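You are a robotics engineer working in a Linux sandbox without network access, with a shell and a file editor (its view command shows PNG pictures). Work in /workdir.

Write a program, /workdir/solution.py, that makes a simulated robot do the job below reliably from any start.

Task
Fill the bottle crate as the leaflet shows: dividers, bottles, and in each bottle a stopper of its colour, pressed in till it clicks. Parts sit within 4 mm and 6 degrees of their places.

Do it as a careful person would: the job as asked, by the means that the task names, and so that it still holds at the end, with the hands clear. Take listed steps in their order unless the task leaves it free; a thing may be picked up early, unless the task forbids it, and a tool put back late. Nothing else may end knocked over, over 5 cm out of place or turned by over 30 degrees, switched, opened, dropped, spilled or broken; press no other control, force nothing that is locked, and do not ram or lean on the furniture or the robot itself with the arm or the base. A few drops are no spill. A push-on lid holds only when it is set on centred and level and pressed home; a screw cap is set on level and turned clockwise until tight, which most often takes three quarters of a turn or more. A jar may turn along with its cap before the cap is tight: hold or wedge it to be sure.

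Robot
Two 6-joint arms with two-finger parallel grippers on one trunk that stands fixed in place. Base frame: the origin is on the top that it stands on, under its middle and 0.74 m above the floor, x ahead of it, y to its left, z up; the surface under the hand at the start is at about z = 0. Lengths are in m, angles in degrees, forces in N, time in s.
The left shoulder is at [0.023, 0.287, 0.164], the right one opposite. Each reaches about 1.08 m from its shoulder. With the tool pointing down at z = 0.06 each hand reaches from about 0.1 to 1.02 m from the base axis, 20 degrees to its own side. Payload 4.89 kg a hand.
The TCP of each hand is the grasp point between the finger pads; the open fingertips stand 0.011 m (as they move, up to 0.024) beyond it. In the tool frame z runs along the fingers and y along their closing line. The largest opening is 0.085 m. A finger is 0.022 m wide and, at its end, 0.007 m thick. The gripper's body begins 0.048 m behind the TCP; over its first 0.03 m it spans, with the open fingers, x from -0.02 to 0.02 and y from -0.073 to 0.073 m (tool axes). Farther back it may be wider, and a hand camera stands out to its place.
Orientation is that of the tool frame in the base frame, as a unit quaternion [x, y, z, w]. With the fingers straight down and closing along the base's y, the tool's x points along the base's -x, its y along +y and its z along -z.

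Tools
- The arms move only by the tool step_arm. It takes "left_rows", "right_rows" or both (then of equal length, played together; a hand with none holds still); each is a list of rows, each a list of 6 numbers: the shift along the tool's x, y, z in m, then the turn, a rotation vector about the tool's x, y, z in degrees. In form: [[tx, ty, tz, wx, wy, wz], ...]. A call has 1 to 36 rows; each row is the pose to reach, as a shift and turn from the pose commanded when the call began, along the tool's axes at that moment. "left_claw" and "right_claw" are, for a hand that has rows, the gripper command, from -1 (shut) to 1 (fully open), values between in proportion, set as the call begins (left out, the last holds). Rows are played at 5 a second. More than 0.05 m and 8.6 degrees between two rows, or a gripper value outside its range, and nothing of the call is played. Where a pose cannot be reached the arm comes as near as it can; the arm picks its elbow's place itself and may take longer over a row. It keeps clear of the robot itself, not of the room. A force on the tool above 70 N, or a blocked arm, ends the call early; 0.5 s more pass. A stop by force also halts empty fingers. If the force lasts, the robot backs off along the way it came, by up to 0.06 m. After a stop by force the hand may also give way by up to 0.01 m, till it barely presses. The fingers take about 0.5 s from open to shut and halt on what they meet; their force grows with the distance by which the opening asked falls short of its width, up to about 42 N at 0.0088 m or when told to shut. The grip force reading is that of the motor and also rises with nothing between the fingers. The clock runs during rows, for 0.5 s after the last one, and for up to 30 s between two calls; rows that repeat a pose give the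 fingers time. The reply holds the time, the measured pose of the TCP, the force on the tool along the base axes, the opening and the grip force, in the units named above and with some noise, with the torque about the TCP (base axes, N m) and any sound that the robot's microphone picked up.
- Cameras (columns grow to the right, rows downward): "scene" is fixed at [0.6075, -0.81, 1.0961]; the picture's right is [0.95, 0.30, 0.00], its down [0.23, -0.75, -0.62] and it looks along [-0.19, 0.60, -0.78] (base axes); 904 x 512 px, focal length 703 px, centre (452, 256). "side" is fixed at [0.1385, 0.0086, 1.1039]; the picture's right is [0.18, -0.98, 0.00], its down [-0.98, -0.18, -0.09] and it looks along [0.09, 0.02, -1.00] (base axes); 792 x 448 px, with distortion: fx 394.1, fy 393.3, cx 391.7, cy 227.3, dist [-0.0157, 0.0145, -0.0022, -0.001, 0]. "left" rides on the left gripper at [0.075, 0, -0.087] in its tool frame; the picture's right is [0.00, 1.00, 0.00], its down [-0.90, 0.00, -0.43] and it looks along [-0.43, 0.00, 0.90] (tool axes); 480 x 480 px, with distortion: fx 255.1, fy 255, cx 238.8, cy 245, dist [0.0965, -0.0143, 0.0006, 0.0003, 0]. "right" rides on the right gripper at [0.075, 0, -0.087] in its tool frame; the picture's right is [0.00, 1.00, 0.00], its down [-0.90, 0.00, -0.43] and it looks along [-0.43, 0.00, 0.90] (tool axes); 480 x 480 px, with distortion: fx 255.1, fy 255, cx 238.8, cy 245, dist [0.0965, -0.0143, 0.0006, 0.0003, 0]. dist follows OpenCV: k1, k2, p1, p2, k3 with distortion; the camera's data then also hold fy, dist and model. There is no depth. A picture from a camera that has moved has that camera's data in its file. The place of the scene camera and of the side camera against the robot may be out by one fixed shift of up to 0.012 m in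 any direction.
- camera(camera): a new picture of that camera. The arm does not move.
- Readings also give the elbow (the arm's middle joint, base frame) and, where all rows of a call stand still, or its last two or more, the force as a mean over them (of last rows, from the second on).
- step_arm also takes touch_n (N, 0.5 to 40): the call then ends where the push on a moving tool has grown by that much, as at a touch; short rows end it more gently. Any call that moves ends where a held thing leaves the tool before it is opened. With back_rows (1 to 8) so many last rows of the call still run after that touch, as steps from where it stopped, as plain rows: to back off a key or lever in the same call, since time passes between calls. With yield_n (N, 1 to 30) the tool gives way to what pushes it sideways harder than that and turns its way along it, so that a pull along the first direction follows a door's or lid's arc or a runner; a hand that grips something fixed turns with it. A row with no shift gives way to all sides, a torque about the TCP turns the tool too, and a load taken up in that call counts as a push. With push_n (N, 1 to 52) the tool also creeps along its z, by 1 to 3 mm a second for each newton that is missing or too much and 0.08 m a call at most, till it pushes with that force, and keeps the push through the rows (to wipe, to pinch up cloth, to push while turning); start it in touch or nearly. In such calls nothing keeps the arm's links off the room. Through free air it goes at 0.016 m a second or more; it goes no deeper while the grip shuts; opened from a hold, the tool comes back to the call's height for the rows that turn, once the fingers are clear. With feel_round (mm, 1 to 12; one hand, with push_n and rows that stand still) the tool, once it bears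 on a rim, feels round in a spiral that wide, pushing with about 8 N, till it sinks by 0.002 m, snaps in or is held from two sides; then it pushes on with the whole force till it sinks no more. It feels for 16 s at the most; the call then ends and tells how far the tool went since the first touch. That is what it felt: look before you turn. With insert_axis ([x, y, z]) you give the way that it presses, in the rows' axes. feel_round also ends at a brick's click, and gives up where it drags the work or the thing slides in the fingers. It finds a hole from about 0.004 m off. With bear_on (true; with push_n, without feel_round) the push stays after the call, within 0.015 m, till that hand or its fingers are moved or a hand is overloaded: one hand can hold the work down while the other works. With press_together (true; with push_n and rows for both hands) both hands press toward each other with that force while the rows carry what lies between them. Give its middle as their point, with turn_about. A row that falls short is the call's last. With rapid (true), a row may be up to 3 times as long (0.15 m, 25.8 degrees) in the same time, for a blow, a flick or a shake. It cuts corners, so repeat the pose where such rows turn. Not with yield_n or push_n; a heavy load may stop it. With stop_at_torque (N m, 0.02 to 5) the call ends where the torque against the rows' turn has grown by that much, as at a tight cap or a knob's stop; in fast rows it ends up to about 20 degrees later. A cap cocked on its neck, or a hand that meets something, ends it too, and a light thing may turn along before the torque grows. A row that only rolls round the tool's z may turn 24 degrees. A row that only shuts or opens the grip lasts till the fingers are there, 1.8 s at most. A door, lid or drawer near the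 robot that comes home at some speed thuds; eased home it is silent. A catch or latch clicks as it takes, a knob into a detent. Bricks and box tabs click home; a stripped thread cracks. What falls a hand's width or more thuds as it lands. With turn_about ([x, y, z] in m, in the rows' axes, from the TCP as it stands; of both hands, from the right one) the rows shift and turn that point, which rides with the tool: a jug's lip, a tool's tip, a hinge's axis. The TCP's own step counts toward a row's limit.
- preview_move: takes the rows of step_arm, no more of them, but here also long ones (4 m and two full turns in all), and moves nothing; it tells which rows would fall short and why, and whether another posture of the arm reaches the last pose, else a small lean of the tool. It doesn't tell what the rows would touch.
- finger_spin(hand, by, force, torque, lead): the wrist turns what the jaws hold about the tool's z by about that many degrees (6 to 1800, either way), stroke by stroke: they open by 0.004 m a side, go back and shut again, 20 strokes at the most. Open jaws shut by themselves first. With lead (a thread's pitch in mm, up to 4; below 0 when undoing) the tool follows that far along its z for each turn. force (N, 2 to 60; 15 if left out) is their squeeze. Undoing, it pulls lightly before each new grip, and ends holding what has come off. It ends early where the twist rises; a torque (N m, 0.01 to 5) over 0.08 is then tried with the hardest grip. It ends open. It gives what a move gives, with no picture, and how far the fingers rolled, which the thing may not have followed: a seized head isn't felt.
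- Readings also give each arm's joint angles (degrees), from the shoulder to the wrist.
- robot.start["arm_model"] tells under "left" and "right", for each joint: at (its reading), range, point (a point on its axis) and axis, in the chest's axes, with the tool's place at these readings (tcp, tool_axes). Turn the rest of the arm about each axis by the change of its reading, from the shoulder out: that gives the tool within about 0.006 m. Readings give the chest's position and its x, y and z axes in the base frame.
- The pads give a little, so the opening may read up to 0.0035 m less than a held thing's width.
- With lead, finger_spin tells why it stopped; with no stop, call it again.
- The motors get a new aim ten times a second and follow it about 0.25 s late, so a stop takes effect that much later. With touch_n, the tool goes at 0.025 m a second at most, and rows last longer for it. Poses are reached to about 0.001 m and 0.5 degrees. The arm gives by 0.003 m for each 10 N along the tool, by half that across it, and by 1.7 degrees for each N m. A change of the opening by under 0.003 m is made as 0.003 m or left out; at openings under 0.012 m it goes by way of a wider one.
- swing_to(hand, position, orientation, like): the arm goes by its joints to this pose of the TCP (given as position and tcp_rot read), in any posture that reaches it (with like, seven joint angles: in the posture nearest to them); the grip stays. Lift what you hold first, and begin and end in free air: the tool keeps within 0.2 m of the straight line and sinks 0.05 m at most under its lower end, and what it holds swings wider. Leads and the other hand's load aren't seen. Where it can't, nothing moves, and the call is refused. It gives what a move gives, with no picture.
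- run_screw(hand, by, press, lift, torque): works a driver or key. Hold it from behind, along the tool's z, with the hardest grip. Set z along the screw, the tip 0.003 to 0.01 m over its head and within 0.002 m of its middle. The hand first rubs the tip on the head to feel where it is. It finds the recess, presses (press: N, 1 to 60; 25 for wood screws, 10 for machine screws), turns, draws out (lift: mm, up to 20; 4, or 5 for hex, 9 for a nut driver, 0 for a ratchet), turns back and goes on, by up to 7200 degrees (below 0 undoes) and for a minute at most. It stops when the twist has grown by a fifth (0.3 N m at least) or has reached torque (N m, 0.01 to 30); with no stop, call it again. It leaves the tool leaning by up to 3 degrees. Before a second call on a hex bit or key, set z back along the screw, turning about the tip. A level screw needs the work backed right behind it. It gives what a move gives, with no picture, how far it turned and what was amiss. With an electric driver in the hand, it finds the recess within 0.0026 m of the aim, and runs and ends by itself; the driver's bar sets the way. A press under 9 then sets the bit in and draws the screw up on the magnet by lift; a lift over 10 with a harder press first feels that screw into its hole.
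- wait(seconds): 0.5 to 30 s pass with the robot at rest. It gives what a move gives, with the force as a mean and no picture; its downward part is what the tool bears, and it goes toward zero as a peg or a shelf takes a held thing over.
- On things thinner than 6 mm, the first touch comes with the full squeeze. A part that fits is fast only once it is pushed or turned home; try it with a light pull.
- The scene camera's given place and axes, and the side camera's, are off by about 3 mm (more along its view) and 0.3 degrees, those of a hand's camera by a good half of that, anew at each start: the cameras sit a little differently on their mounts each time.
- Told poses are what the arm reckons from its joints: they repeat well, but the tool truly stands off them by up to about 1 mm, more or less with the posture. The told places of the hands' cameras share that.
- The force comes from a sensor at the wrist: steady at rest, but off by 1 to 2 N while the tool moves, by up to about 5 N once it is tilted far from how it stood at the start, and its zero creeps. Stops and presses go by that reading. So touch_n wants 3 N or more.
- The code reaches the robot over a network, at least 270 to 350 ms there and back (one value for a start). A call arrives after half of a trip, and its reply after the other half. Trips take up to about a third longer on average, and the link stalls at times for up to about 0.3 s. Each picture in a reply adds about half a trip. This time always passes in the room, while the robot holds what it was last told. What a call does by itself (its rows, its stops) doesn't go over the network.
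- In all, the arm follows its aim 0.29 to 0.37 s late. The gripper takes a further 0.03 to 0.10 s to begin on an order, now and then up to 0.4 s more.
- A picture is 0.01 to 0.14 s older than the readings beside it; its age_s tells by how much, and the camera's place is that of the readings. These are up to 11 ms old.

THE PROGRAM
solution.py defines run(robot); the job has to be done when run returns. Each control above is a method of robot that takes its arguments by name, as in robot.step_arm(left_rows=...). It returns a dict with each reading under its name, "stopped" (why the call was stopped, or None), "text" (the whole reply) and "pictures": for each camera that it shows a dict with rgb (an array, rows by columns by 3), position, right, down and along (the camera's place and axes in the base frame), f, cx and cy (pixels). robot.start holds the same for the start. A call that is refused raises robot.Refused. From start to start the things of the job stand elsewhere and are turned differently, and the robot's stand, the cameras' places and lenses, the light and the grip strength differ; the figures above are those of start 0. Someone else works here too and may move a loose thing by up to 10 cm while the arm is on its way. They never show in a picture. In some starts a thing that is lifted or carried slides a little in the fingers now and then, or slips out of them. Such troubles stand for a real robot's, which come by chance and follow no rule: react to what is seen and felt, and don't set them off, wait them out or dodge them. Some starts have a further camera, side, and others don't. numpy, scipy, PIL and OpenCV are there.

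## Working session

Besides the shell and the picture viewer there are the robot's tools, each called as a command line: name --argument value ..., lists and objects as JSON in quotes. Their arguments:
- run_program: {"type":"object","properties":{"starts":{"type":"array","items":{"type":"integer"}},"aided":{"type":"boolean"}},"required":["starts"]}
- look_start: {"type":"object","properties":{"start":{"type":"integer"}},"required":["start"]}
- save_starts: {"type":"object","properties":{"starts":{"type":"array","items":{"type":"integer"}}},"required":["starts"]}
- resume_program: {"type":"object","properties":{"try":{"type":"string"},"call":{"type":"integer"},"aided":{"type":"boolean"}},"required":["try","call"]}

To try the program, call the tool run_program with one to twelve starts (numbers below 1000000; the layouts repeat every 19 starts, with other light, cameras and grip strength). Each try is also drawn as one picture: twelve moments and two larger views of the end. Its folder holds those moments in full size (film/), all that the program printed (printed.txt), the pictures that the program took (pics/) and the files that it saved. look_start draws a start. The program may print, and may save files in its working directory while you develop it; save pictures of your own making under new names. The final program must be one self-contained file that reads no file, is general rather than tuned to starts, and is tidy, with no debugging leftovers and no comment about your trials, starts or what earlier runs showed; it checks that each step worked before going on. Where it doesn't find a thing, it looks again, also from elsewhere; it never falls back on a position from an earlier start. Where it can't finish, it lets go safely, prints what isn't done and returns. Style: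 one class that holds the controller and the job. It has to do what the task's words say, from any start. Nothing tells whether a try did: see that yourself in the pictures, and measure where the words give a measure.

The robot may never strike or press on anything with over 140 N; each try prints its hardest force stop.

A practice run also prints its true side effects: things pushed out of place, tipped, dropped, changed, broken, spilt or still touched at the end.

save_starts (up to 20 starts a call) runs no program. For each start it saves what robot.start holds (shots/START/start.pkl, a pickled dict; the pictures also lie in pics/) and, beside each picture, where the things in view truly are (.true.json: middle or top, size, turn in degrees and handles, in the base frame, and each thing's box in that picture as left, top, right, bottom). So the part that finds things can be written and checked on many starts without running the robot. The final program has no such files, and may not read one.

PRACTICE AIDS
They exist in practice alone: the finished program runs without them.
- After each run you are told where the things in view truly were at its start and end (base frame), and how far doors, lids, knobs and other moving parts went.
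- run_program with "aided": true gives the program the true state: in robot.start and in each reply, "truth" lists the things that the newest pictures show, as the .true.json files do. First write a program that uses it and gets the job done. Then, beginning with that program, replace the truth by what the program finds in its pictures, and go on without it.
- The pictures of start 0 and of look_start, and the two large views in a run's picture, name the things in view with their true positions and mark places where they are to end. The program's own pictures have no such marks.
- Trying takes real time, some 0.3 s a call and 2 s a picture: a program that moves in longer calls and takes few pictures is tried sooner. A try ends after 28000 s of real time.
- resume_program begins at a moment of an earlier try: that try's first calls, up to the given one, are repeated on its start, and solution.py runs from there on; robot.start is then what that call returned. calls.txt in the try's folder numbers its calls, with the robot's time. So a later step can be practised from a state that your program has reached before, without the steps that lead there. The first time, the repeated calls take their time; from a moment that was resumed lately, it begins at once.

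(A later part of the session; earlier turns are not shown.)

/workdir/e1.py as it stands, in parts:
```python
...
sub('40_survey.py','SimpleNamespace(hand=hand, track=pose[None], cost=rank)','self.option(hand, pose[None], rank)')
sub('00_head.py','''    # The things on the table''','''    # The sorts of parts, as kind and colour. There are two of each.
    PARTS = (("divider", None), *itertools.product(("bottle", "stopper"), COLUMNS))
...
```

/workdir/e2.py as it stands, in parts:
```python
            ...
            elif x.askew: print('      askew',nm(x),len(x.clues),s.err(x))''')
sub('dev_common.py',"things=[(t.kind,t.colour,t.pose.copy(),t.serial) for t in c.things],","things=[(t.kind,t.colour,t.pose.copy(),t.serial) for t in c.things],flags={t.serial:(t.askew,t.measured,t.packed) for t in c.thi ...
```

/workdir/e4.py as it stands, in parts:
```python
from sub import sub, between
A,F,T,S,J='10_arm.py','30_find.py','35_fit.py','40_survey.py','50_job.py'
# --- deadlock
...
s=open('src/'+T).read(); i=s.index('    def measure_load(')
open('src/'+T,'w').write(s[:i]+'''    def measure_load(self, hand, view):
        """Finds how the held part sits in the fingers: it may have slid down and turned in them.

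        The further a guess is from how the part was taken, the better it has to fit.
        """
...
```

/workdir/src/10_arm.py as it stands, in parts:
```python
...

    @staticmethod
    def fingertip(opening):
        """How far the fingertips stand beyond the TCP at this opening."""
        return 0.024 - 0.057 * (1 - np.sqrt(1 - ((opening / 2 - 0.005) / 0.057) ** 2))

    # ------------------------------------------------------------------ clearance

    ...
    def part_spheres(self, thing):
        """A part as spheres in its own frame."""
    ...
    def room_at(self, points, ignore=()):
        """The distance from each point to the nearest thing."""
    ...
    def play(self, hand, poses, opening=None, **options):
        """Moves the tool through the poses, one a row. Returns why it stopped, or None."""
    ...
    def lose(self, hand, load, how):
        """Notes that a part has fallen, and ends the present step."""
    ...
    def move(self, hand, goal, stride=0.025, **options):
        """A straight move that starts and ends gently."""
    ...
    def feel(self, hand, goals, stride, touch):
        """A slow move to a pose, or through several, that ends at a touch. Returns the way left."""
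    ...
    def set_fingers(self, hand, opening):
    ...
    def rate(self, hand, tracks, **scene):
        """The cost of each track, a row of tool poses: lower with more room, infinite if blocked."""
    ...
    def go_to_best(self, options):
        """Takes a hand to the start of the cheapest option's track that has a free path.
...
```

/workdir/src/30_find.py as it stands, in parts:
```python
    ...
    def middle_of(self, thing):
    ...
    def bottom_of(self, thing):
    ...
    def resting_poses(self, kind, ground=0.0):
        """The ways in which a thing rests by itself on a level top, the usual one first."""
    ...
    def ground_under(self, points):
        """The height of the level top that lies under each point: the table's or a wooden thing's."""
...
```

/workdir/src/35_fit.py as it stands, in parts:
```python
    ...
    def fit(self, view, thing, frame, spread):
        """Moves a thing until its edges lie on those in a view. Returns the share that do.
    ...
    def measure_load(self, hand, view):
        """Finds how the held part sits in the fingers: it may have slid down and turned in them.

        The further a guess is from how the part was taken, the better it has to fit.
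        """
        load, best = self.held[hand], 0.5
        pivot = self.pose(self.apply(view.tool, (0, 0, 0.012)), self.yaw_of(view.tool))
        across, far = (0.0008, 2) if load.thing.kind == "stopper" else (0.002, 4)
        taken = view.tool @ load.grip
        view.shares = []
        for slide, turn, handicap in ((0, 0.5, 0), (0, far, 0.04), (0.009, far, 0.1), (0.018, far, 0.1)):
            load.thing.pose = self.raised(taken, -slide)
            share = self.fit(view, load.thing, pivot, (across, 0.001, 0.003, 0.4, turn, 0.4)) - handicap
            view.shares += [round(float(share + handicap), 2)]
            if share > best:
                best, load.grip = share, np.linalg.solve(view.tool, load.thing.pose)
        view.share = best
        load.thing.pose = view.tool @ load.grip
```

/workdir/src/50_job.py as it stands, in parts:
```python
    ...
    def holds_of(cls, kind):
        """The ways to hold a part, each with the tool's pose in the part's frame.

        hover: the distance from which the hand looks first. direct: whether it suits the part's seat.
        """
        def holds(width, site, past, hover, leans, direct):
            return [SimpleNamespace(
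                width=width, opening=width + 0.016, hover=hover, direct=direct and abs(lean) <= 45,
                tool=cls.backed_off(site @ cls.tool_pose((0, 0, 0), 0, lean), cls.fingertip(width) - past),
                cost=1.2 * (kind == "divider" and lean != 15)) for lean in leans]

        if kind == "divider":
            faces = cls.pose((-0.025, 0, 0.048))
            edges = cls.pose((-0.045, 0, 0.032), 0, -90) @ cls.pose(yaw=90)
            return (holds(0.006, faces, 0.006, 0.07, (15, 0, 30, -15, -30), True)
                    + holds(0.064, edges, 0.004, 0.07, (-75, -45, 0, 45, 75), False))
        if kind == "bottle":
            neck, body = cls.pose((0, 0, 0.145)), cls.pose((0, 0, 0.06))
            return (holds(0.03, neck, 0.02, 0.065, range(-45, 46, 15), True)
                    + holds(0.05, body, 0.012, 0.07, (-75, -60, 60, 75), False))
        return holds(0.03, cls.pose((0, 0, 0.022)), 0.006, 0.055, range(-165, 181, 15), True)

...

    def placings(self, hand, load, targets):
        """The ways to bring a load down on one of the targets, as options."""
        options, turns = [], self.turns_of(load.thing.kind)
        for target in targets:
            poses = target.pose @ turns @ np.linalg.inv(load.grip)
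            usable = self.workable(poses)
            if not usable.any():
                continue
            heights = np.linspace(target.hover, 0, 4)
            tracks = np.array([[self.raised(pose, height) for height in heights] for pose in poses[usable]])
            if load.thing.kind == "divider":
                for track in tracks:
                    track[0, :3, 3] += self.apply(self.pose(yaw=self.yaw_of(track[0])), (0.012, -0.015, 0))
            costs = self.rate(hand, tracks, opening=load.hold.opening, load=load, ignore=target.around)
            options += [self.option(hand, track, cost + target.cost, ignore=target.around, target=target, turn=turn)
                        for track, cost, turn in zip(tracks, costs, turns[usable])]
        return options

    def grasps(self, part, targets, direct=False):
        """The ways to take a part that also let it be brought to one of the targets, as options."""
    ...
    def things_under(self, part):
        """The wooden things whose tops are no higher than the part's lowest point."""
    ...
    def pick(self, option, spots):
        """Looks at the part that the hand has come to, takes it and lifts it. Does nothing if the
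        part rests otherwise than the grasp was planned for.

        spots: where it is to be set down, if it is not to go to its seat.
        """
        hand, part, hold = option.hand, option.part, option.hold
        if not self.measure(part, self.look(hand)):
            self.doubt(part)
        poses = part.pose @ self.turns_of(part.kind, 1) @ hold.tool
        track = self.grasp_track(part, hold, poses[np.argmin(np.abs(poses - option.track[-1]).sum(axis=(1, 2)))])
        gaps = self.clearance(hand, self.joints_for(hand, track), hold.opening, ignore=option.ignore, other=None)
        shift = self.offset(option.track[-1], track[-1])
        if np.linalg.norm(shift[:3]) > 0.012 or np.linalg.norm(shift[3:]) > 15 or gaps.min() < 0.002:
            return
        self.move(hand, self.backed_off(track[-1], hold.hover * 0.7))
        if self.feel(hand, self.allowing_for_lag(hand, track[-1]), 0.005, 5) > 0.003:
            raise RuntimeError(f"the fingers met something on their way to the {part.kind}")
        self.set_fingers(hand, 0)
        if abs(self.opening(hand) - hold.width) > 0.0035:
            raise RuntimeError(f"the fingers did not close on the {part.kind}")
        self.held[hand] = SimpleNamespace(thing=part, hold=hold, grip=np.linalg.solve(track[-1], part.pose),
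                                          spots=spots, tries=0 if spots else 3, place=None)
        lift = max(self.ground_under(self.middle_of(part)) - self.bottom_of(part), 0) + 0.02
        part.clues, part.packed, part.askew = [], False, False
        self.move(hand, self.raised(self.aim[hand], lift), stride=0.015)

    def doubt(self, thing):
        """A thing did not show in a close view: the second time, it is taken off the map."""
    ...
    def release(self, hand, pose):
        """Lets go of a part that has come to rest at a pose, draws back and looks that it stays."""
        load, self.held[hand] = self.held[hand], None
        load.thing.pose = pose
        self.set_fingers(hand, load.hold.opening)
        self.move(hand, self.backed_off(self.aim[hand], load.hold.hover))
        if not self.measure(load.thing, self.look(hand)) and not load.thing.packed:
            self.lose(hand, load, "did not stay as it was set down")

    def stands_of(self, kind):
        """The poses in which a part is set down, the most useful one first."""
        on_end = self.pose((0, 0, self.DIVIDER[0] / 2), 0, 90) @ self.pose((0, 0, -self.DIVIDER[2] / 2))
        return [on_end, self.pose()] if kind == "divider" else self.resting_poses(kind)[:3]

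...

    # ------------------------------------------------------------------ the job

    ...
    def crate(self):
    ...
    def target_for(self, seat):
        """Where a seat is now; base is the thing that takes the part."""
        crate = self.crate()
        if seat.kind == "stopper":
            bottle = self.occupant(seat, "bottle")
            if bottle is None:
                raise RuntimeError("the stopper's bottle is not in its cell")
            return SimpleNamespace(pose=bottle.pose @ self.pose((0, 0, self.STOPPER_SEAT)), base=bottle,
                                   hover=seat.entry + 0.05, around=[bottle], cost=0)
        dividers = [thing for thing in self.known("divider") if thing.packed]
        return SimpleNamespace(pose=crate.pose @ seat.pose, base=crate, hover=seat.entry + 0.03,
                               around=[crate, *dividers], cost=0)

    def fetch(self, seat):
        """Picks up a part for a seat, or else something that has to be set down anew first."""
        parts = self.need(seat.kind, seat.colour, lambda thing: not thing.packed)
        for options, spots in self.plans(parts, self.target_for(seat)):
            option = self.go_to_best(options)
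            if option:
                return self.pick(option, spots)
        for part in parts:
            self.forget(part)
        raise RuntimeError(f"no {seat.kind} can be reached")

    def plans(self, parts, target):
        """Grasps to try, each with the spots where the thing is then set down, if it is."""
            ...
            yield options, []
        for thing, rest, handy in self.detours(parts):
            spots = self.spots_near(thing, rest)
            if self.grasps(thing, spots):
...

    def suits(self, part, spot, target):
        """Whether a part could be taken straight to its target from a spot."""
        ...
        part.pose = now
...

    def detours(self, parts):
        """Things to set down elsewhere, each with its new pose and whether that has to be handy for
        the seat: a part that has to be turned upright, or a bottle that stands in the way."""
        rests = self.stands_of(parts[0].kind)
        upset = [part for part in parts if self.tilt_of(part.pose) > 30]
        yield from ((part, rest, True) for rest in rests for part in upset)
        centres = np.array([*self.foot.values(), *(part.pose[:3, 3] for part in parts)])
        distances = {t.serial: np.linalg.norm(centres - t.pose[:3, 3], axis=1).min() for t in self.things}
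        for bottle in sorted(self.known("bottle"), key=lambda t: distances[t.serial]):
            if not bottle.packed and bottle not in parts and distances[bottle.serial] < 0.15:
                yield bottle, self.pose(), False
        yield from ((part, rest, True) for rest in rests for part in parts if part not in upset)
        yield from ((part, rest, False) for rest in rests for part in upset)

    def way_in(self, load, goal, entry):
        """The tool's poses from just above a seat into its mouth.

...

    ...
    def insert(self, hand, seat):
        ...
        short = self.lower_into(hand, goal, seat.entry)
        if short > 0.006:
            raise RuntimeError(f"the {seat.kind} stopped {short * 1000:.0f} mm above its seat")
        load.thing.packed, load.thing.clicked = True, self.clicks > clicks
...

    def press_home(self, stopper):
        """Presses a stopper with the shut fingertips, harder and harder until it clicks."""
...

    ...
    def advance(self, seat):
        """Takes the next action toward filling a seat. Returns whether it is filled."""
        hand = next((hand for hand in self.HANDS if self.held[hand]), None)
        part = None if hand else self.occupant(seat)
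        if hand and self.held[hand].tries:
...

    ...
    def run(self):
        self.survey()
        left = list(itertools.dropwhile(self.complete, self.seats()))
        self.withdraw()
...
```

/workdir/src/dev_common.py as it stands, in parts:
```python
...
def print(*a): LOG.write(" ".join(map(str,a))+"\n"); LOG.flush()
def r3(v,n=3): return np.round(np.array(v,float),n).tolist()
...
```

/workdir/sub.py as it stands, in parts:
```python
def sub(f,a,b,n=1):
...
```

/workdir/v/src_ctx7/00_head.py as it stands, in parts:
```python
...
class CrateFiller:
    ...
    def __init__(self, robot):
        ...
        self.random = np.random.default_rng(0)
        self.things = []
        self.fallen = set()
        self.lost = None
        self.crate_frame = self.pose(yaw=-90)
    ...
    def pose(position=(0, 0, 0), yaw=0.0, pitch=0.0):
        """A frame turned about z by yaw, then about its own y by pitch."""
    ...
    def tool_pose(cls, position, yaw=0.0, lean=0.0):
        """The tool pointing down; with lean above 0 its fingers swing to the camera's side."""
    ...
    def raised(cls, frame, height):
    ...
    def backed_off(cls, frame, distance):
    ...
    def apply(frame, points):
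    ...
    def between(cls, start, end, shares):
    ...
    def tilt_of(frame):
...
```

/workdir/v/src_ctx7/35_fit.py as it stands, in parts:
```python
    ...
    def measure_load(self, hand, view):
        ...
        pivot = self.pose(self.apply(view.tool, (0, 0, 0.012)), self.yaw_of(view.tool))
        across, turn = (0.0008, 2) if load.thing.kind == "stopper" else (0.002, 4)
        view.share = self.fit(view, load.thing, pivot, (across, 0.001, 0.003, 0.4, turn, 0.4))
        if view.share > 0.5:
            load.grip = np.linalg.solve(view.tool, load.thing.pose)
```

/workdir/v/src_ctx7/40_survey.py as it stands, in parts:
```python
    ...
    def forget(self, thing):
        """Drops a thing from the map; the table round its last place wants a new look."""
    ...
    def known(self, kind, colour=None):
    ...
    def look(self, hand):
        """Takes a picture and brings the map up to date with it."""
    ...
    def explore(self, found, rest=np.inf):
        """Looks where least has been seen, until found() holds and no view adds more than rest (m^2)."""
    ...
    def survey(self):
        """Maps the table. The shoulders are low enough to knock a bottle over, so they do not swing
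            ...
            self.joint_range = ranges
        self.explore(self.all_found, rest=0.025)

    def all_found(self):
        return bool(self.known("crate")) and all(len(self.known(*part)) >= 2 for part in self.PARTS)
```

```bash
cd /workdir && cat > e5.py <<'E'
from sub import sub, between
A,F,T,S,J='10_arm.py','30_find.py','35_fit.py','40_survey.py','50_job.py'
between(T,'        across, far = (0.0008','        view.share = best','''        across, turn = (0.0008, 2) if load.thing.kind == "stopper" else (0.002, 4)
        firm, loose = (across, 0.001, 0.0012, 0.4, 0.5, 0.4), (across, 0.001, 0.003, 0.4, turn, 0.4)
        taken = view.tool @ load.grip
        view.shares = []
        for slide, spread, handicap in ((0, firm, 0), (0, loose, 0.04), (0.009, loose, 0.1), (0.018, loose, 0.1)):
            load.thing.pose = self.raised(taken, -slide)
            share = self.fit(view, load.thing, pivot, spread) - handicap
            view.shares += [round(float(share + handicap), 2)]
            if share > best:
                best, load.grip = share, np.linalg.solve(view.tool, load.thing.pose)
''')
between(J,'        def holds(width','        if kind == "bottle":','''        def holds(width, site, past, hover, leans, direct, cost=0):
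            return [SimpleNamespace(
                width=width, opening=width + 0.016, hover=hover, direct=direct and abs(lean) <= 45, cost=cost,
                tool=cls.backed_off(site @ cls.tool_pose((0, 0, 0), 0, lean), cls.fingertip(width) - past))
                for lean in leans]

        if kind == "divider":
            faces, corner = cls.pose((-0.025, 0, 0.048)), cls.pose((-0.034, 0, 0.056))
            edges = cls.pose((-0.045, 0, 0.032), 0, -90) @ cls.pose(yaw=90)
            return (holds(0.006, faces, 0.006, 0.07, (7, 0), True)
                    + holds(0.006, faces, 0.006, 0.07, (20, 30, -15, -30), True, cost=1)
                    + holds(0.006, corner, 0.006, 0.07, (-45,), True, cost=1)
                    + holds(0.064, edges, 0.004, 0.07, (-75, -45, 0, 45, 75), False))
''')
sub(J,'''        self.held[hand] = SimpleNamespace(thing=part, hold=hold, grip=np.linalg.solve(track[-1], part.pose),
                                          spots=spots, tries=0 if spots else 3, place=None)
        lift = max(self.ground_under(self.middle_of(part)) - self.bottom_of(part), 0) + 0.02
''','''        lift = max(self.ground_under(self.middle_of(part)) - self.bottom_of(part), 0) + 0.02
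        origin = self.target(part.pose, lift + 0.02, self.known("rack"))
        self.held[hand] = SimpleNamespace(thing=part, hold=hold, grip=np.linalg.solve(track[-1], part.pose),
                                          spots=spots or [origin], tries=0 if spots else 3, place=None)
''')
sub(J,'''    def placings(self''','''    @staticmethod
    def target(pose, hover, around=(), cost=0, **more):
        """A pose for a part. hover: the height from which it is lowered. around: what it may touch."""
        return SimpleNamespace(pose=pose, hover=hover, around=around, cost=cost, **more)

    def placings(self''')
sub(J,'''        load.thing.pose = pose
        self.set_fingers''','''        load.thing.pose, load.thing.askew = pose, load.thing.kind == "divider" and self.tilt_of(pose) > 1
        self.set_fingers''')
between(J,'    def stands_of(','    # ------------------------------------------------------------------ the job','''    def stands_for(self, part):
        """The places where a part can be set down, as lists of targets, the most useful ones first."""
        if part.kind == "divider":
            return [self.spots_in_crate(), self.spots_near(part, self.pose())]
        return [self.spots_near(part, rest) for rest in self.resting_poses(part.kind)[:3]]

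    def spots_in_crate(self):
        """A divider cannot be righted in one grip. On end against the crate's wall, it can be taken anew."""
        half, on_end = self.CELL_PITCH / 2, self.resting_poses("divider")[-1]
        feet = [self.crate().pose @ self.pose((half, side * half, self.CRATE_FLOOR), side * 90, 20)
                for side in (-1, 1)]
        return [self.target(foot @ self.pose(yaw=yaw) @ on_end, 0.09, [self.crate()])
                for foot in feet for yaw in (-90, 90)]

    def openness(self, part):
        """How good a place each cell of the table is for a part: free, well seen and within reach."""
        room = self.room_at(self.cells, [part])
        from_feet = np.min([np.linalg.norm(self.cells - foot, axis=-1) for foot in self.foot.values()], axis=0)
        low, high = self.table_edges
        inner = np.all((self.cells[..., :2] > low + 0.1) & (self.cells[..., :2] < high - 0.15), axis=-1)
        worth = (np.minimum(room, 0.14) + np.minimum(from_feet, 0.3) - self.unseen / 5
                 - 0.2 * np.linalg.norm((self.cells - part.pose[:3, 3])[..., :2], axis=-1))
        return np.where(inner & (room > 0.05), worth, -np.inf)

    def spots_near(self, part, rest):
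        """Free places on the table on which a part can be left in a resting pose, as targets."""
        worth, targets = self.openness(part), []
        round_about = part.kind != "divider" and abs(rest[2, 2]) > 0.99
        for rank in range(5):
            cell = self.cells[np.unravel_index(np.argmax(worth), worth.shape)]
            worth[np.linalg.norm(self.cells - cell, axis=-1) < 0.11] = -np.inf
            targets += [self.target(self.pose((*cell[:2], 0), yaw) @ rest, 0.04, cost=0.2 * rank)
                        for yaw in range(0, 360, 360 if round_about else 45)]
        return targets

    def put_down(self, hand):
        """Sets the held part down where it is meant to go, or else in any way that it can."""
        load = self.held[hand]
        for spots in (load.spots, *self.stands_for(load.thing)):
            option = self.go_to_best(self.placings(hand, load, spots))
            if option:
                break
        else:
            self.feel(hand, self.raised(self.aim[hand], -0.005 - self.bottom_of(load.thing)), 0.005, 4)
            self.held[hand] = None
            self.set_fingers(hand, load.hold.opening)
            self.move(hand, self.backed_off(self.aim[hand], load.hold.hover))
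            self.lose(hand, load, "had to be let go where it was")
        self.measure_load(hand, self.look(hand))
        place = option.target.pose @ option.turn
        goal = place @ np.linalg.inv(load.grip)
        self.move(hand, self.raised(goal, option.target.hover - 0.015))
        self.feel(hand, self.raised(goal, -0.006), 0.002, 4)
        self.release(hand, place)

    def drag(self, part):
        """Draws a part that lies too close to something toward the open, under the shut fingertips."""
        ignore, spheres = [part, *self.things_under(part)], self.part_spheres(part)
        centres = self.apply(part.pose, spheres[:, :3])
        shifts = np.array([self.pose(yaw=yaw)[:3, 0] for yaw in range(0, 360, 20)]) * 0.05
        rooms = np.array([self.room_at(centres + share * shifts[:, None], ignore) - spheres[:, 3]
                          for share in (0.2, 0.5, 1)])
        goal = self.spots_near(part, self.pose())[0].pose[:3, 3]
        costs = 2 * np.linalg.norm(self.middle_of(part) + shifts - goal, axis=1)
        costs -= 20 * np.minimum(rooms.min(axis=2), 0.03).sum(axis=0)
        top = (*self.middle_of(part)[:2], np.max(centres[:, 2] + spheres[:, 3]))
        poses = [self.backed_off(self.tool_pose(top, yaw, lean), self.fingertip(0))
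                 for yaw in range(0, 360, 20) for lean in (-20, 0, 20)]
        options = []
        for hand, index in itertools.product(self.HANDS, np.argsort(costs)[:4]):
            tracks = np.array([[self.raised(pose, 0.04), pose, self.pose(shifts[index]) @ pose] for pose in poses])
            options += [self.option(hand, track, cost + costs[index], 0, ignore)
                        for track, cost in zip(tracks, self.rate(hand, tracks, opening=0, ignore=ignore))]
        option = self.go_to_best(options)
        if option is None:
            return
        hand, (_, touch, end) = option.hand, option.track
        if self.feel(hand, self.raised(touch, self.middle_of(part)[2] - top[2]), 0.002, 3):
            end = self.pose((end - touch)[:3, 3]) @ self.aim[hand]
            self.play(hand, self.between(self.aim[hand], end, np.linspace(0, 1, 20)), push_n=4)
        self.move(hand, self.raised(self.aim[hand], 0.06), opening=0.05)
        self.look(hand)

''')
sub(J,'''            return SimpleNamespace(pose=bottle.pose @ self.pose((0, 0, self.STOPPER_SEAT)), base=bottle,
                                   hover=seat.entry + 0.05, around=[bottle], cost=0)
        dividers = [thing for thing in self.known("divider") if thing.packed]
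        return SimpleNamespace(pose=crate.pose @ seat.pose, base=crate, hover=seat.entry + 0.03,
                               around=[crate, *dividers], cost=0)
''','''            return self.target(self.raised(bottle.pose, self.STOPPER_SEAT), seat.entry + 0.05, [bottle], base=bottle)
        dividers = [thing for thing in self.known("divider") if thing.packed]
        return self.target(crate.pose @ seat.pose, seat.entry + 0.03, [crate, *dividers], base=crate)
''')
sub(J,'''        for part in parts:
            self.forget(part)
        raise''','''        for part in parts:
            if part.kind == "stopper" or self.bottom_of(part) + 0.03 > self.middle_of(part)[2]:
                self.drag(part)
            self.forget(part)
        raise''')
between(J,'        for thing, rest, handy in self.detours','    def suits(','''        for thing, spots, handy in self.detours(parts):
            if self.grasps(thing, spots):
                spots = [spot for spot in spots if not handy or self.suits(thing, spot, target)]
                yield self.grasps(thing, spots), spots

''')
between(J,'    def detours(','    def way_in(','''    def detours(self, parts):
        """Things to set down elsewhere, each with the spots for it and whether these have to be handy
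        for the seat: a part that has to be turned upright, or a bottle that stands in the way."""
        upset = [part for part in parts if self.tilt_of(part.pose) > 30]
        yield from ((part, spots, True) for part in upset for spots in self.stands_for(part))
        centres = np.array([*self.foot.values(), *(part.pose[:3, 3] for part in parts)])
        distances = {t.serial: np.linalg.norm(centres - t.pose[:3, 3], axis=1).min() for t in self.things}
        for bottle in sorted(self.known("bottle"), key=lambda t: distances[t.serial]):
            if not bottle.packed and bottle not in parts and distances[bottle.serial] < 0.15:
                yield bottle, self.spots_near(bottle, self.pose()), False
        yield from ((part, spots, True) for part in parts if part not in upset for spots in self.stands_for(part))
        yield from ((part, spots, False) for part in upset for spots in self.stands_for(part))

''')
sub(J,'''        if short > 0.006:
''','''        if short > (0.012 if seat.kind == "divider" else 0.006):
''')
sub(J,'''        hand = next((hand for hand in self.HANDS if self.held[hand]), None)
        part =''','''        if not self.surveyed:
            self.survey()
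        hand = next((hand for hand in self.HANDS if self.held[hand]), None)
        part =''')
sub(J,'''        self.survey()
        left =''','''        left =''')
sub('00_head.py','''        self.things = []
''','''        self.things = []
        self.surveyed = False
''')
sub(S,'''        self.explore(self.all_found, rest=0.025)
''','''        self.explore(self.all_found, rest=0.025)
        self.surveyed = True
''')
sub(S,'''        return bool(self.known("crate")) and all(len(self.known(*part)) >= 2 for part in self.PARTS)''','''        return (bool(self.known("crate") and self.known("leaflet"))
                and all(len(self.known(*part)) >= 2 for part in self.PARTS))''')
sub('dev_common.py','''    def press_home(''','''    def drag(s,p): print('  drag',p.kind,r3(p.pose[:3,3])); return super().drag(p)
    def press_home(''')
E
python3 e5.py && sed -i 's#/^  press/{buf=buf" press"}#/^  press/{buf=buf" press"} /^  drag/{buf=buf" DRAG"}#' story && cat src/dev_truth_only.py fake.py | head -90
```

```text
LYING={(0.28,-0.41):-83,(0.43,-0.25):-10,(0.26,-0.18):90}
class Truth(Logged,CrateFiller):
    def parse(s,t):
        w=t['name'].split(); kind=w[-1]; colour=w[0] if kind in('bottle','stopper') else None
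        P=s.pose(t['centre'],t['yaw'])
        if kind=='stopper' and t['tilt']>30:
            P=s.pose(t['centre'],t.get('dir',LYING.get(tuple(np.round(t['centre'][:2],2)),t['yaw'])),t['tilt'])
        if kind in('crate','leaflet') and t['yaw']>0: P=s.pose(t['centre'],t['yaw']-180)
        return kind,colour,P@s.pose((0,0,-t['size'][2]/2))
    def study(s,view):
        view.seen=[]; s.view=view
        for t in s.robot.truth:
            kind,colour,P=s.parse(t)
            if kind=='crate': s.walls=np.maximum(s.walls,[0.79,P[1,3]+0.66]); s.table_edges=np.array([[-.03,P[1,3]-.66],[.79,P[1,3]+.66]])
            c=[x for x in s.known(kind,colour) if x not in view.seen]
            d=[np.linalg.norm(x.pose[:3,3]-P[:3,3]) for x in c]
            full=len(s.known(kind,colour))>=(2 if kind in('bottle','stopper','divider') else 1)
            if c and (min(d)<0.03 or full):
                x=c[int(np.argmin(d))]
                if kind in('bottle','stopper','divider') and t['tilt']<30:
                    k=(s.yaw_of(x.pose)-t['yaw'])
                    P=P@s.pose(yaw=k if kind!='divider' else 180*round(k/180))
                if kind=='stopper' and t['tilt']>150: P=s.pose(P[:3,3],s.yaw_of(x.pose),180)
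                held=any(l and l.thing is x for l in s.held.values())
                if min(d)>0.003 or (held and t['tilt']>2): print('  MOVED' if not held else '  SLID',t['name'],r3(x.pose[:3,3],4),'->',r3(P[:3,3]),'tilt',t['tilt'],'yaw',t['yaw'])
                if held: view.load=P,t
                else: x.pose=P
            else: x=s.add(kind,colour,P); print('  new',t['name'],t['centre'],t['tilt'])
            view.seen.append(x)
    def calibrate(s,view): pass
    def measure(s,thing,view):
        print('  measure',thing.kind,r3(thing.pose[:3,3]),thing in view.seen); return True
    def measure_load(s,hand,view):
        L=s.held[hand]
        if hasattr(view,'load'):
            P,t=view.load; mid=np.array([0,0,t['size'][2]/2]); d=np.array(t['centre'])-s.apply(view.tool@L.grip,mid)
            print('  load offset',r3(d*1e3,1),'tilt',t['tilt'])
            if np.linalg.norm(d)>0.0015: L.grip=np.linalg.inv(view.tool)@s.pose(d)@view.tool@L.grip
def run(robot): return drive(robot,Truth)
"""kinematic stand-in for planner tests: python3 fake.py starts...  (>=100: random layouts)"""
import sys,pickle,os,numpy as np,copy,time
from types import SimpleNamespace as NS
from scipy.spatial.transform import Rotation as R
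sys.path.insert(0,'/workdir')
import lay,data
class Refused(Exception): pass
SIZE=dict(crate=[.204,.142,.07],block=[.17,.118,.02],rack=[.1,.096,.026],leaflet=[.42,.193,.265],bottle=[.05,.05,.15],stopper=[.03,.03,.03],divider=[.127,.006,.064])
def layout(s):
    if os.path.exists(f'/workdir/layouts/{s}.pkl'): return pickle.load(open(f'/workdir/layouts/{s}.pkl','rb'))
    return data.alltruth(data.load(s)) if s in data.runs() else None
class Fake:
    fake=1; Refused=Refused
    def __init__(s,S,start,truth):
        s.start=start; s.k=S.Truth(NS(start=start)); s.state={k:v for k,v in start.items() if k not in('pictures','truth')}
        s.cmd={h:s.k.measured(h) for h in s.k.HANDS}; s.T=[]; s.held={}; s.t=0; s.mingap=1
        import inspect,textwrap,types
        ns=dict(np=np); exec(textwrap.dedent(inspect.getsource(S.CrateFiller.joints_for)).replace('< 68','< 74').replace('low + 3','low').replace('high - 3','high'),ns); s.k.loose_joints=types.MethodType(ns['joints_for'],s.k)
        for t in truth:
            kind,col,P=s.k.parse(t); x=s.k.add(kind,col,P); x.name=t['name']; x.size=t['size']
        s.k.walls=np.array([.81,s.k.known('crate')[0].pose[1,3]+.68])
    def step_arm(s,**k):
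        h='left' if 'left_rows' in k else 'right'; rows=np.array(k[h+'_rows']); c=s.k
        stop='touch_n' in k and s.state[h+'_gripper_width']<.003 and h not in s.held
        if stop: rows=rows[:-2]
        P=np.array([s.cmd[h]]+[c.displaced(s.cmd[h],r) for r in rows])
        for a,b in zip(P,P[1:]):
            o=c.offset(a,b)
            if np.linalg.norm(o[:3])>.05 or np.linalg.norm(o[3:])>8.6: raise Refused('row too long')
        q=c.loose_joints(h,P); text=''
        if np.isnan(q).any(): raise Exception('unreachable row')
        if np.abs(np.diff(q,axis=0)).max()>40: print('JUMP',h,np.round(q))
        s.cmd[h]=P[-1]; s.t+=len(rows)*.2+1
        st=s.state=dict(s.state); c.state=st
        if h+'_claw' in k:
            w=(k[h+'_claw']+1)/2*.085; s.held.pop(h,None)
            if w<.003:
                for x in c.things:
                    pt={'bottle':.145,'stopper':.022,'divider':.048}.get(x.kind)
                    if pt is None: continue
                    l=np.linalg.solve(P[-1],x.pose@[0,0,pt,1])
                    if abs(l[0])<(.06 if x.kind=='divider' else .012) and abs(l[1])<.008 and -.03<l[2]<.05 and st[h+'_gripper_width']>x.size[1]*.5+.012 and 'n' not in k and len(rows)==3:
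                        s.held[h]=(x,np.linalg.solve(P[-1],x.pose)); w=.006 if x.kind=='divider' else .03
            st[h+'_gripper_width']=w
        if h in s.held: s.held[h][0].pose=P[-1]@s.held[h][1]
        if len(rows)>3 and 'touch_n' not in k and 'push_n' not in k and np.linalg.norm(rows[-1][:3])>.1:
            g=c.clearance(h,q[1:],load=h in s.held and NS(thing=s.held[h][0],grip=s.held[h][1]) or None).min()
            if g<s.mingap: s.mingap=g
            if g<0:
                L=h in s.held and NS(thing=s.held[h][0],grip=s.held[h][1]) or None; W=c.walls; c.walls=np.array([9,9]); g2=c.clearance(h,q[1:],load=L).min(); g3=c.clearance(h,q[1:],load=L,other=None).min(); c.walls=W
                who=[x.name for x in c.things if c.clearance(h,q[1:],load=L,ignore=[x]).min()>g+1e-4]
```

```bash
cd /workdir && cat > src/dev_dropdiv_tail.py <<'E'
class Drop(Real):
    due=None; armed=False
    def seats(s): return super().seats()[:2]
    def complete(s,seat):
        if not hasattr(s,'rng'): s.rng=np.random.default_rng(int(s.robot.start['pictures']['left']['rgb'].sum()))
        s.armed=True; return super().complete(seat)
    def play(s,hand,poses,opening=None,**k):
        if s.held[hand] and s.armed and not k:
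            if s.due is None: s.due=int(s.rng.integers(4,16))
            if s.due<len(poses):
                n,s.due,s.armed=s.due,None,False; L=s.held[hand]
                if n: super().play(hand,poses[:n])
                print('DROP',L.thing.kind,r3((s.aim[hand]@L.grip)[:3,3]))
                super().play(hand,poses[n:n+1],L.hold.width+.008); return super().play(hand,[s.aim[hand]]*3,0)
            s.due-=len(poses)
        return super().play(hand,poses,opening,**k)
CLS=Drop
E
./fk 0 3 11 && ./mk real dropdiv
```

```text
0 t 624.8 cpu 14 survey pics 0 mingap -0.008 put_down 0 []
3 t 645.4 cpu 20 survey pics 0 mingap -0.008 put_down 1 []
11 t 589.8 cpu 13 survey pics 0 mingap 0.012 put_down 0 []
```

run_program --starts '[11,12,13,14,15,16]' --aided true

```text
start 11: the program ran to its end; ended at 315 s after 145 calls; force stops 0; side effects: none; picture: runs/017_start11/film.png
truly, at the start (base frame, m): slotted divider middle [0.565, -0.188, 0.044], turned -12.0 degrees; slotted divider middle [0.554, -0.243, 0.044], turned -12.0 degrees; cream liqueur bottle middle [0.446, 0.284, 0.075], turned 38.0 degrees; cream liqueur bottle middle [0.513, 0.066, 0.075], turned 7.0 degrees; red liqueur bottle middle [0.143, 0.134, 0.075], turned 86.0 degrees; red liqueur bottle middle [0.359, 0.197, 0.075], turned 36.0 degrees; green liqueur bottle middle [0.255, 0.25, 0.075], turned -46.0 degrees; green liqueur bottle middle [0.381, 0.383, 0.075], turned 115.0 degrees; cream stopper middle [0.203, -0.07, 0.015], turned 29.0 degrees; cream stopper middle [0.444, -0.207, 0.015], turned 24.0 degrees; red stopper middle [0.182, -0.162, 0.015], turned -48.0 degrees; red stopper middle [0.49, -0.417, 0.015], turned -81.0 degrees; green stopper middle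 [0.189, -0.337, 0.015], turned -101.0 degrees; green stopper middle [0.554, -0.364, 0.015], turned -123.0 degrees; leaflet middle [0.673, 0.106, 0.133], turned -91.0 degrees; divider rack middle [0.56, -0.215, 0.013], turned -12.0 degrees
truly, at the end (base frame, m): slotted divider middle [0.358, -0.041, 0.04], turned 0.0 degrees; slotted divider middle [0.359, 0.021, 0.04], turned 0.0 degrees; cream liqueur bottle middle [0.446, 0.284, 0.075], turned 38.0 degrees; cream liqueur bottle middle [0.49, 0.136, 0.075], turned 15.0 degrees; red liqueur bottle middle [0.143, 0.134, 0.075], turned 86.0 degrees; red liqueur bottle middle [0.359, 0.197, 0.075], turned 36.0 degrees; green liqueur bottle middle [0.255, 0.25, 0.075], turned -46.0 degrees; green liqueur bottle middle [0.381, 0.383, 0.075], turned 115.0 degrees; cream stopper middle [0.203, -0.07, 0.015], turned 29.0 degrees; cream stopper middle [0.444, -0.207, 0.015], turned 24.0 degrees; red stopper middle [0.182, -0.162, 0.015], turned -48.0 degrees; red stopper middle [0.49, -0.417, 0.015], turned -81.0 degrees; green stopper middle [0.189, -0.337, 0.015], turned -101.0 degrees; green stopper middle [0.554, -0.364, 0.015], turned -123.0 degrees; bottle crate middle [0.358, -0.01, 0.035], turned -90.0 degrees

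start 12: the program ran to its end; ended at 375 s after 164 calls; force stops 0; side effects: none; picture: runs/017_start12/film.png
truly, at the start (base frame, m): slotted divider middle [0.505, -0.197, 0.044], turned 0.0 degrees; slotted divider middle [0.505, -0.253, 0.044], turned 0.0 degrees; cream liqueur bottle middle [0.197, 0.047, 0.075], turned 99.0 degrees; cream liqueur bottle middle [0.497, 0.161, 0.075], turned 148.0 degrees; red liqueur bottle middle [0.374, 0.245, 0.075], turned -8.0 degrees; red liqueur bottle middle [0.524, -0.124, 0.075], turned -141.0 degrees; green liqueur bottle middle [0.385, 0.38, 0.075], turned -18.0 degrees; green liqueur bottle middle [0.32, 0.159, 0.075], turned 117.0 degrees; cream stopper middle [0.215, -0.035, 0.015], turned -14.0 degrees; cream stopper middle [0.649, -0.242, 0.015], turned 12.0 degrees; red stopper middle [0.121, -0.158, 0.015], turned 54.0 degrees; red stopper middle [0.551, -0.318, 0.015], turned 14.0 degrees; green stopper middle [0.225, -0.12, 0.015], turned 41.0 degrees; green stopper middle [0.147, -0.338, 0.015], turned 33.0 degrees; leaflet middle [0.668, 0.14, 0.133], turned -88.0 degrees; divider rack middle [0.505, -0.225, 0.013], turned 0.0 degrees
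truly, at the end (base frame, m): slotted divider middle [0.361, 0.02, 0.04], turned 180.0 degrees; slotted divider middle [0.406, -0.043, 0.059], turned 0.0 degrees; cream liqueur bottle middle [0.197, 0.047, 0.075], turned 99.0 degrees; cream liqueur bottle middle [0.497, 0.161, 0.075], turned 148.0 degrees; red liqueur bottle middle [0.374, 0.245, 0.075], turned -8.0 degrees; red liqueur bottle middle [0.524, -0.124, 0.075], turned -141.0 degrees; green liqueur bottle middle [0.385, 0.38, 0.075], turned -18.0 degrees; green liqueur bottle middle [0.32, 0.159, 0.075], turned 117.0 degrees; cream stopper middle [0.215, -0.035, 0.015], turned -14.0 degrees; cream stopper middle [0.649, -0.242, 0.015], turned 12.0 degrees; red stopper middle [0.121, -0.158, 0.015], turned 54.0 degrees; red stopper middle [0.551, -0.318, 0.015], turned 14.0 degrees; green stopper middle [0.225, -0.12, 0.015], turned 41.0 degrees; green stopper middle [0.147, -0.338, 0.015], turned 33.0 degrees; bottle crate middle [0.361, -0.011, 0.035], turned -90.0 degrees; divider rack middle [0.506, -0.225, 0.013], turned 1.0 degrees

start 13: the program ran to its end; ended at 387 s after 181 calls; force stops 0; side effects: none; picture: runs/017_start13/film.png
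truly, at the start (base frame, m): slotted divider middle [0.565, -0.182, 0.044], turned 8.0 degrees; slotted divider middle [0.573, -0.238, 0.044], turned 8.0 degrees; cream liqueur bottle middle [0.19, 0.062, 0.075], turned -122.0 degrees; cream liqueur bottle middle [0.127, 0.176, 0.075], turned -72.0 degrees; red liqueur bottle middle [0.246, 0.343, 0.075], turned 44.0 degrees; red liqueur bottle middle [0.497, 0.219, 0.075], turned -93.0 degrees; green liqueur bottle middle [0.403, 0.143, 0.075], turned -31.0 degrees; green liqueur bottle middle [0.486, 0.428, 0.075], turned -68.0 degrees; cream stopper middle [0.443, -0.418, 0.015], turned -138.0 degrees; cream stopper middle [0.222, -0.07, 0.015], turned 164.0 degrees; red stopper middle [0.474, -0.286, 0.015], turned -111.0 degrees; red stopper middle [0.264, -0.177, 0.013], turned -110.0 degrees; green stopper middle [0.116, -0.127, 0.015], turned 145.0 degrees; green stopper middle [0.393, -0.165, 0.015], turned 152.0 degrees; leaflet middle [0.655, 0.116, 0.133], turned -92.0 degrees; divider rack middle [0.569, -0.21, 0.013], turned 8.0 degrees
truly, at the end (base frame, m): slotted divider middle [0.358, 0.021, 0.04], turned 0.0 degrees; slotted divider middle [0.358, -0.041, 0.04], turned 0.0 degrees; cream liqueur bottle middle [0.19, 0.062, 0.075], turned -122.0 degrees; cream liqueur bottle middle [0.127, 0.176, 0.075], turned -72.0 degrees; red liqueur bottle middle [0.246, 0.343, 0.075], turned 44.0 degrees; red liqueur bottle middle [0.497, 0.219, 0.075], turned -93.0 degrees; green liqueur bottle middle [0.403, 0.143, 0.075], turned -31.0 degrees; green liqueur bottle middle [0.486, 0.428, 0.075], turned -68.0 degrees; cream stopper middle [0.443, -0.418, 0.015], turned -138.0 degrees; cream stopper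 middle [0.222, -0.07, 0.015], turned 164.0 degrees; red stopper middle [0.474, -0.286, 0.015], turned -111.0 degrees; red stopper middle [0.264, -0.177, 0.013], turned -110.0 degrees; green stopper middle [0.116, -0.127, 0.015], turned 145.0 degrees; green stopper middle [0.393, -0.165, 0.015], turned 152.0 degrees; bottle crate middle [0.358, -0.01, 0.035], turned -90.0 degrees; leaflet middle [0.655, 0.116, 0.133], turned -92.0 degrees

start 14: the program ran to its end; ended at 1220 s after 568 calls; force stops 0; side effects: none; picture: runs/017_start14/film.png
truly, at the start (base frame, m): slotted divider middle [0.505, -0.247, 0.044], turned 0.0 degrees; slotted divider middle [0.505, -0.303, 0.044], turned 0.0 degrees; cream liqueur bottle middle [0.217, -0.04, 0.075], turned 138.0 degrees; cream liqueur bottle middle [0.46, 0.14, 0.075], turned -40.0 degrees; red liqueur bottle middle [0.338, 0.164, 0.075], turned 61.0 degrees; red liqueur bottle middle [0.454, 0.253, 0.075], turned 121.0 degrees; green liqueur bottle middle [0.476, -0.016, 0.075], turned 12.0 degrees; green liqueur bottle middle [0.158, 0.139, 0.075], turned -25.0 degrees; cream stopper middle [0.129, -0.304, 0.015], turned 121.0 degrees; cream stopper middle [0.478, -0.407, 0.015], turned -107.0 degrees; red stopper middle [0.396, -0.211, 0.015], turned -136.0 degrees; red stopper middle [0.403, -0.357, 0.015], turned 160.0 degrees; green stopper middle [0.722, -0.227, 0.015], turned -13.0 degrees; green stopper middle [0.202, -0.223, 0.015], turned 91.0 degrees; leaflet middle [0.644, 0.025, 0.133], turned -91.0 degrees; divider rack middle [0.505, -0.275, 0.013], turned 0.0 degrees
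truly, at the end (base frame, m): slotted divider middle [0.423, -0.087, 0.067], turned -177.0 degrees; slotted divider middle [0.365, -0.029, 0.04], turned 3.0 degrees; cream liqueur bottle middle [0.217, -0.04, 0.075], turned 138.0 degrees; cream liqueur bottle middle [0.46, 0.14, 0.075], turned -40.0 degrees; red liqueur bottle middle [0.338, 0.164, 0.075], turned 61.0 degrees; red liqueur bottle middle [0.454, 0.253, 0.075], turned 121.0 degrees; green liqueur bottle middle [0.56, 0.381, 0.075], turned 49.0 degrees; green liqueur bottle middle [0.158, 0.139, 0.075], turned -25.0 degrees; cream stopper middle [0.129, -0.304, 0.015], turned 121.0 degrees; cream stopper middle [0.478, -0.407, 0.015], turned -107.0 degrees; red stopper middle [0.396, -0.211, 0.015], turned -136.0 degrees; red stopper middle [0.403, -0.357, 0.015], turned 160.0 degrees; green stopper middle [0.722, -0.227, 0.015], turned -13.0 degrees; green stopper middle [0.202, -0.223, 0.015], turned 91.0 degrees; divider rack middle [0.505, -0.275, 0.013], turned 0.0 degrees; leaflet middle [0.644, 0.025, 0.133], turned -91.0 degrees

start 15: the program ran to its end; ended at 500 s after 253 calls; force stops 0; side effects: none; picture: runs/017_start15/film.png
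truly, at the start (base frame, m): slotted divider middle [0.594, -0.219, 0.044], turned -11.0 degrees; slotted divider middle [0.584, -0.274, 0.044], turned -11.0 degrees; cream liqueur bottle middle [0.24, -0.007, 0.075], turned 159.0 degrees; cream liqueur bottle middle [0.232, 0.269, 0.075], turned -163.0 degrees; red liqueur bottle middle [0.366, 0.175, 0.075], turned 2.0 degrees; red liqueur bottle middle [0.452, 0.21, 0.075], turned -156.0 degrees; green liqueur bottle middle [0.423, 0.046, 0.075], turned -169.0 degrees; green liqueur bottle middle [0.192, -0.095, 0.075], turned 15.0 degrees; cream stopper middle [0.468, -0.479, 0.015], turned 121.0 degrees; cream stopper middle [0.482, -0.269, 0.015], turned -97.0 degrees; red stopper middle [0.419, -0.337, 0.015], turned 52.0 degrees; red stopper middle [0.226, -0.209, 0.015], turned 162.0 degrees; green stopper middle [0.494, -0.077, 0.015], turned -69.0 degrees; green stopper middle [0.163, -0.341, 0.015], turned -140.0 degrees; leaflet middle [0.636, 0.071, 0.133], turned -88.0 degrees; divider rack middle [0.589, -0.246, 0.013], turned -11.0 degrees
truly, at the end (base frame, m): slotted divider middle [0.361, -0.079, 0.04], turned 0.0 degrees; slotted divider middle [0.361, -0.141, 0.04], turned 0.0 degrees; cream liqueur bottle middle [0.24, -0.007, 0.075], turned 159.0 degrees; cream liqueur bottle middle [0.232, 0.269, 0.075], turned -163.0 degrees; red liqueur bottle middle [0.366, 0.175, 0.075], turned 2.0 degrees; red liqueur bottle middle [0.452, 0.21, 0.075], turned -156.0 degrees; green liqueur bottle middle [0.423, 0.046, 0.075], turned -169.0 degrees; green liqueur bottle middle [0.192, -0.095, 0.075], turned 15.0 degrees; cream stopper middle [0.468, -0.479, 0.015], turned 121.0 degrees; cream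 stopper middle [0.481, -0.291, 0.013], turned -124.0 degrees; red stopper middle [0.419, -0.337, 0.015], turned 52.0 degrees; red stopper middle [0.226, -0.209, 0.015], turned 162.0 degrees; green stopper middle [0.457, -0.043, 0.013], turned -112.0 degrees; green stopper middle [0.163, -0.341, 0.015], turned -140.0 degrees

start 16: the program ran to its end; ended at 350 s after 169 calls; force stops 0; side effects: none; picture: runs/017_start16/film.png
truly, at the start (base frame, m): slotted divider middle [0.468, -0.188, 0.044], turned -14.0 degrees; slotted divider middle [0.454, -0.242, 0.044], turned -14.0 degrees; cream liqueur bottle middle [0.229, 0.034, 0.075], turned 104.0 degrees; cream liqueur bottle middle [0.436, 0.27, 0.075], turned 7.0 degrees; red liqueur bottle middle [0.411, 0.376, 0.075], turned 179.0 degrees; red liqueur bottle middle [0.495, 0.112, 0.075], turned -127.0 degrees; green liqueur bottle middle [0.523, 0.374, 0.075], turned -53.0 degrees; green liqueur bottle middle [0.127, 0.08, 0.075], turned 168.0 degrees; cream stopper middle [0.324, -0.161, 0.015], turned 79.0 degrees; cream stopper middle [0.44, -0.44, 0.015], turned 26.0 degrees; red stopper middle [0.198, -0.064, 0.015], turned 101.0 degrees; red stopper middle [0.119, -0.251, 0.015], turned -15.0 degrees; green stopper middle [0.412, -0.334, 0.015], turned -99.0 degrees; green stopper middle [0.589, -0.178, 0.015], turned -178.0 degrees; leaflet middle [0.658, 0.096, 0.133], turned -91.0 degrees; divider rack middle [0.461, -0.215, 0.013], turned -14.0 degrees
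truly, at the end (base frame, m): slotted divider middle [0.36, -0.043, 0.04], turned 0.0 degrees; slotted divider middle [0.36, 0.019, 0.04], turned 0.0 degrees; cream liqueur bottle middle [0.229, 0.034, 0.075], turned 104.0 degrees; cream liqueur bottle middle [0.436, 0.27, 0.075], turned 7.0 degrees; red liqueur bottle middle [0.411, 0.376, 0.075], turned 179.0 degrees; red liqueur bottle middle [0.495, 0.112, 0.075], turned -127.0 degrees; green liqueur bottle middle [0.523, 0.374, 0.075], turned -53.0 degrees; cream stopper middle [0.324, -0.161, 0.015], turned 79.0 degrees; cream stopper middle [0.44, -0.44, 0.015], turned 26.0 degrees; red stopper middle [0.198, -0.064, 0.015], turned 101.0 degrees; red stopper middle [0.119, -0.251, 0.015], turned -15.0 degrees; green stopper middle [0.412, -0.334, 0.015], turned -99.0 degrees; green stopper middle [0.589, -0.178, 0.015], turned -178.0 degrees; bottle crate middle [0.36, -0.012, 0.035], turned -90.0 degrees; divider rack middle [0.461, -0.216, 0.013], turned -15.0 degrees; leaflet middle [0.658, 0.096, 0.133], turned -91.0 degrees
```

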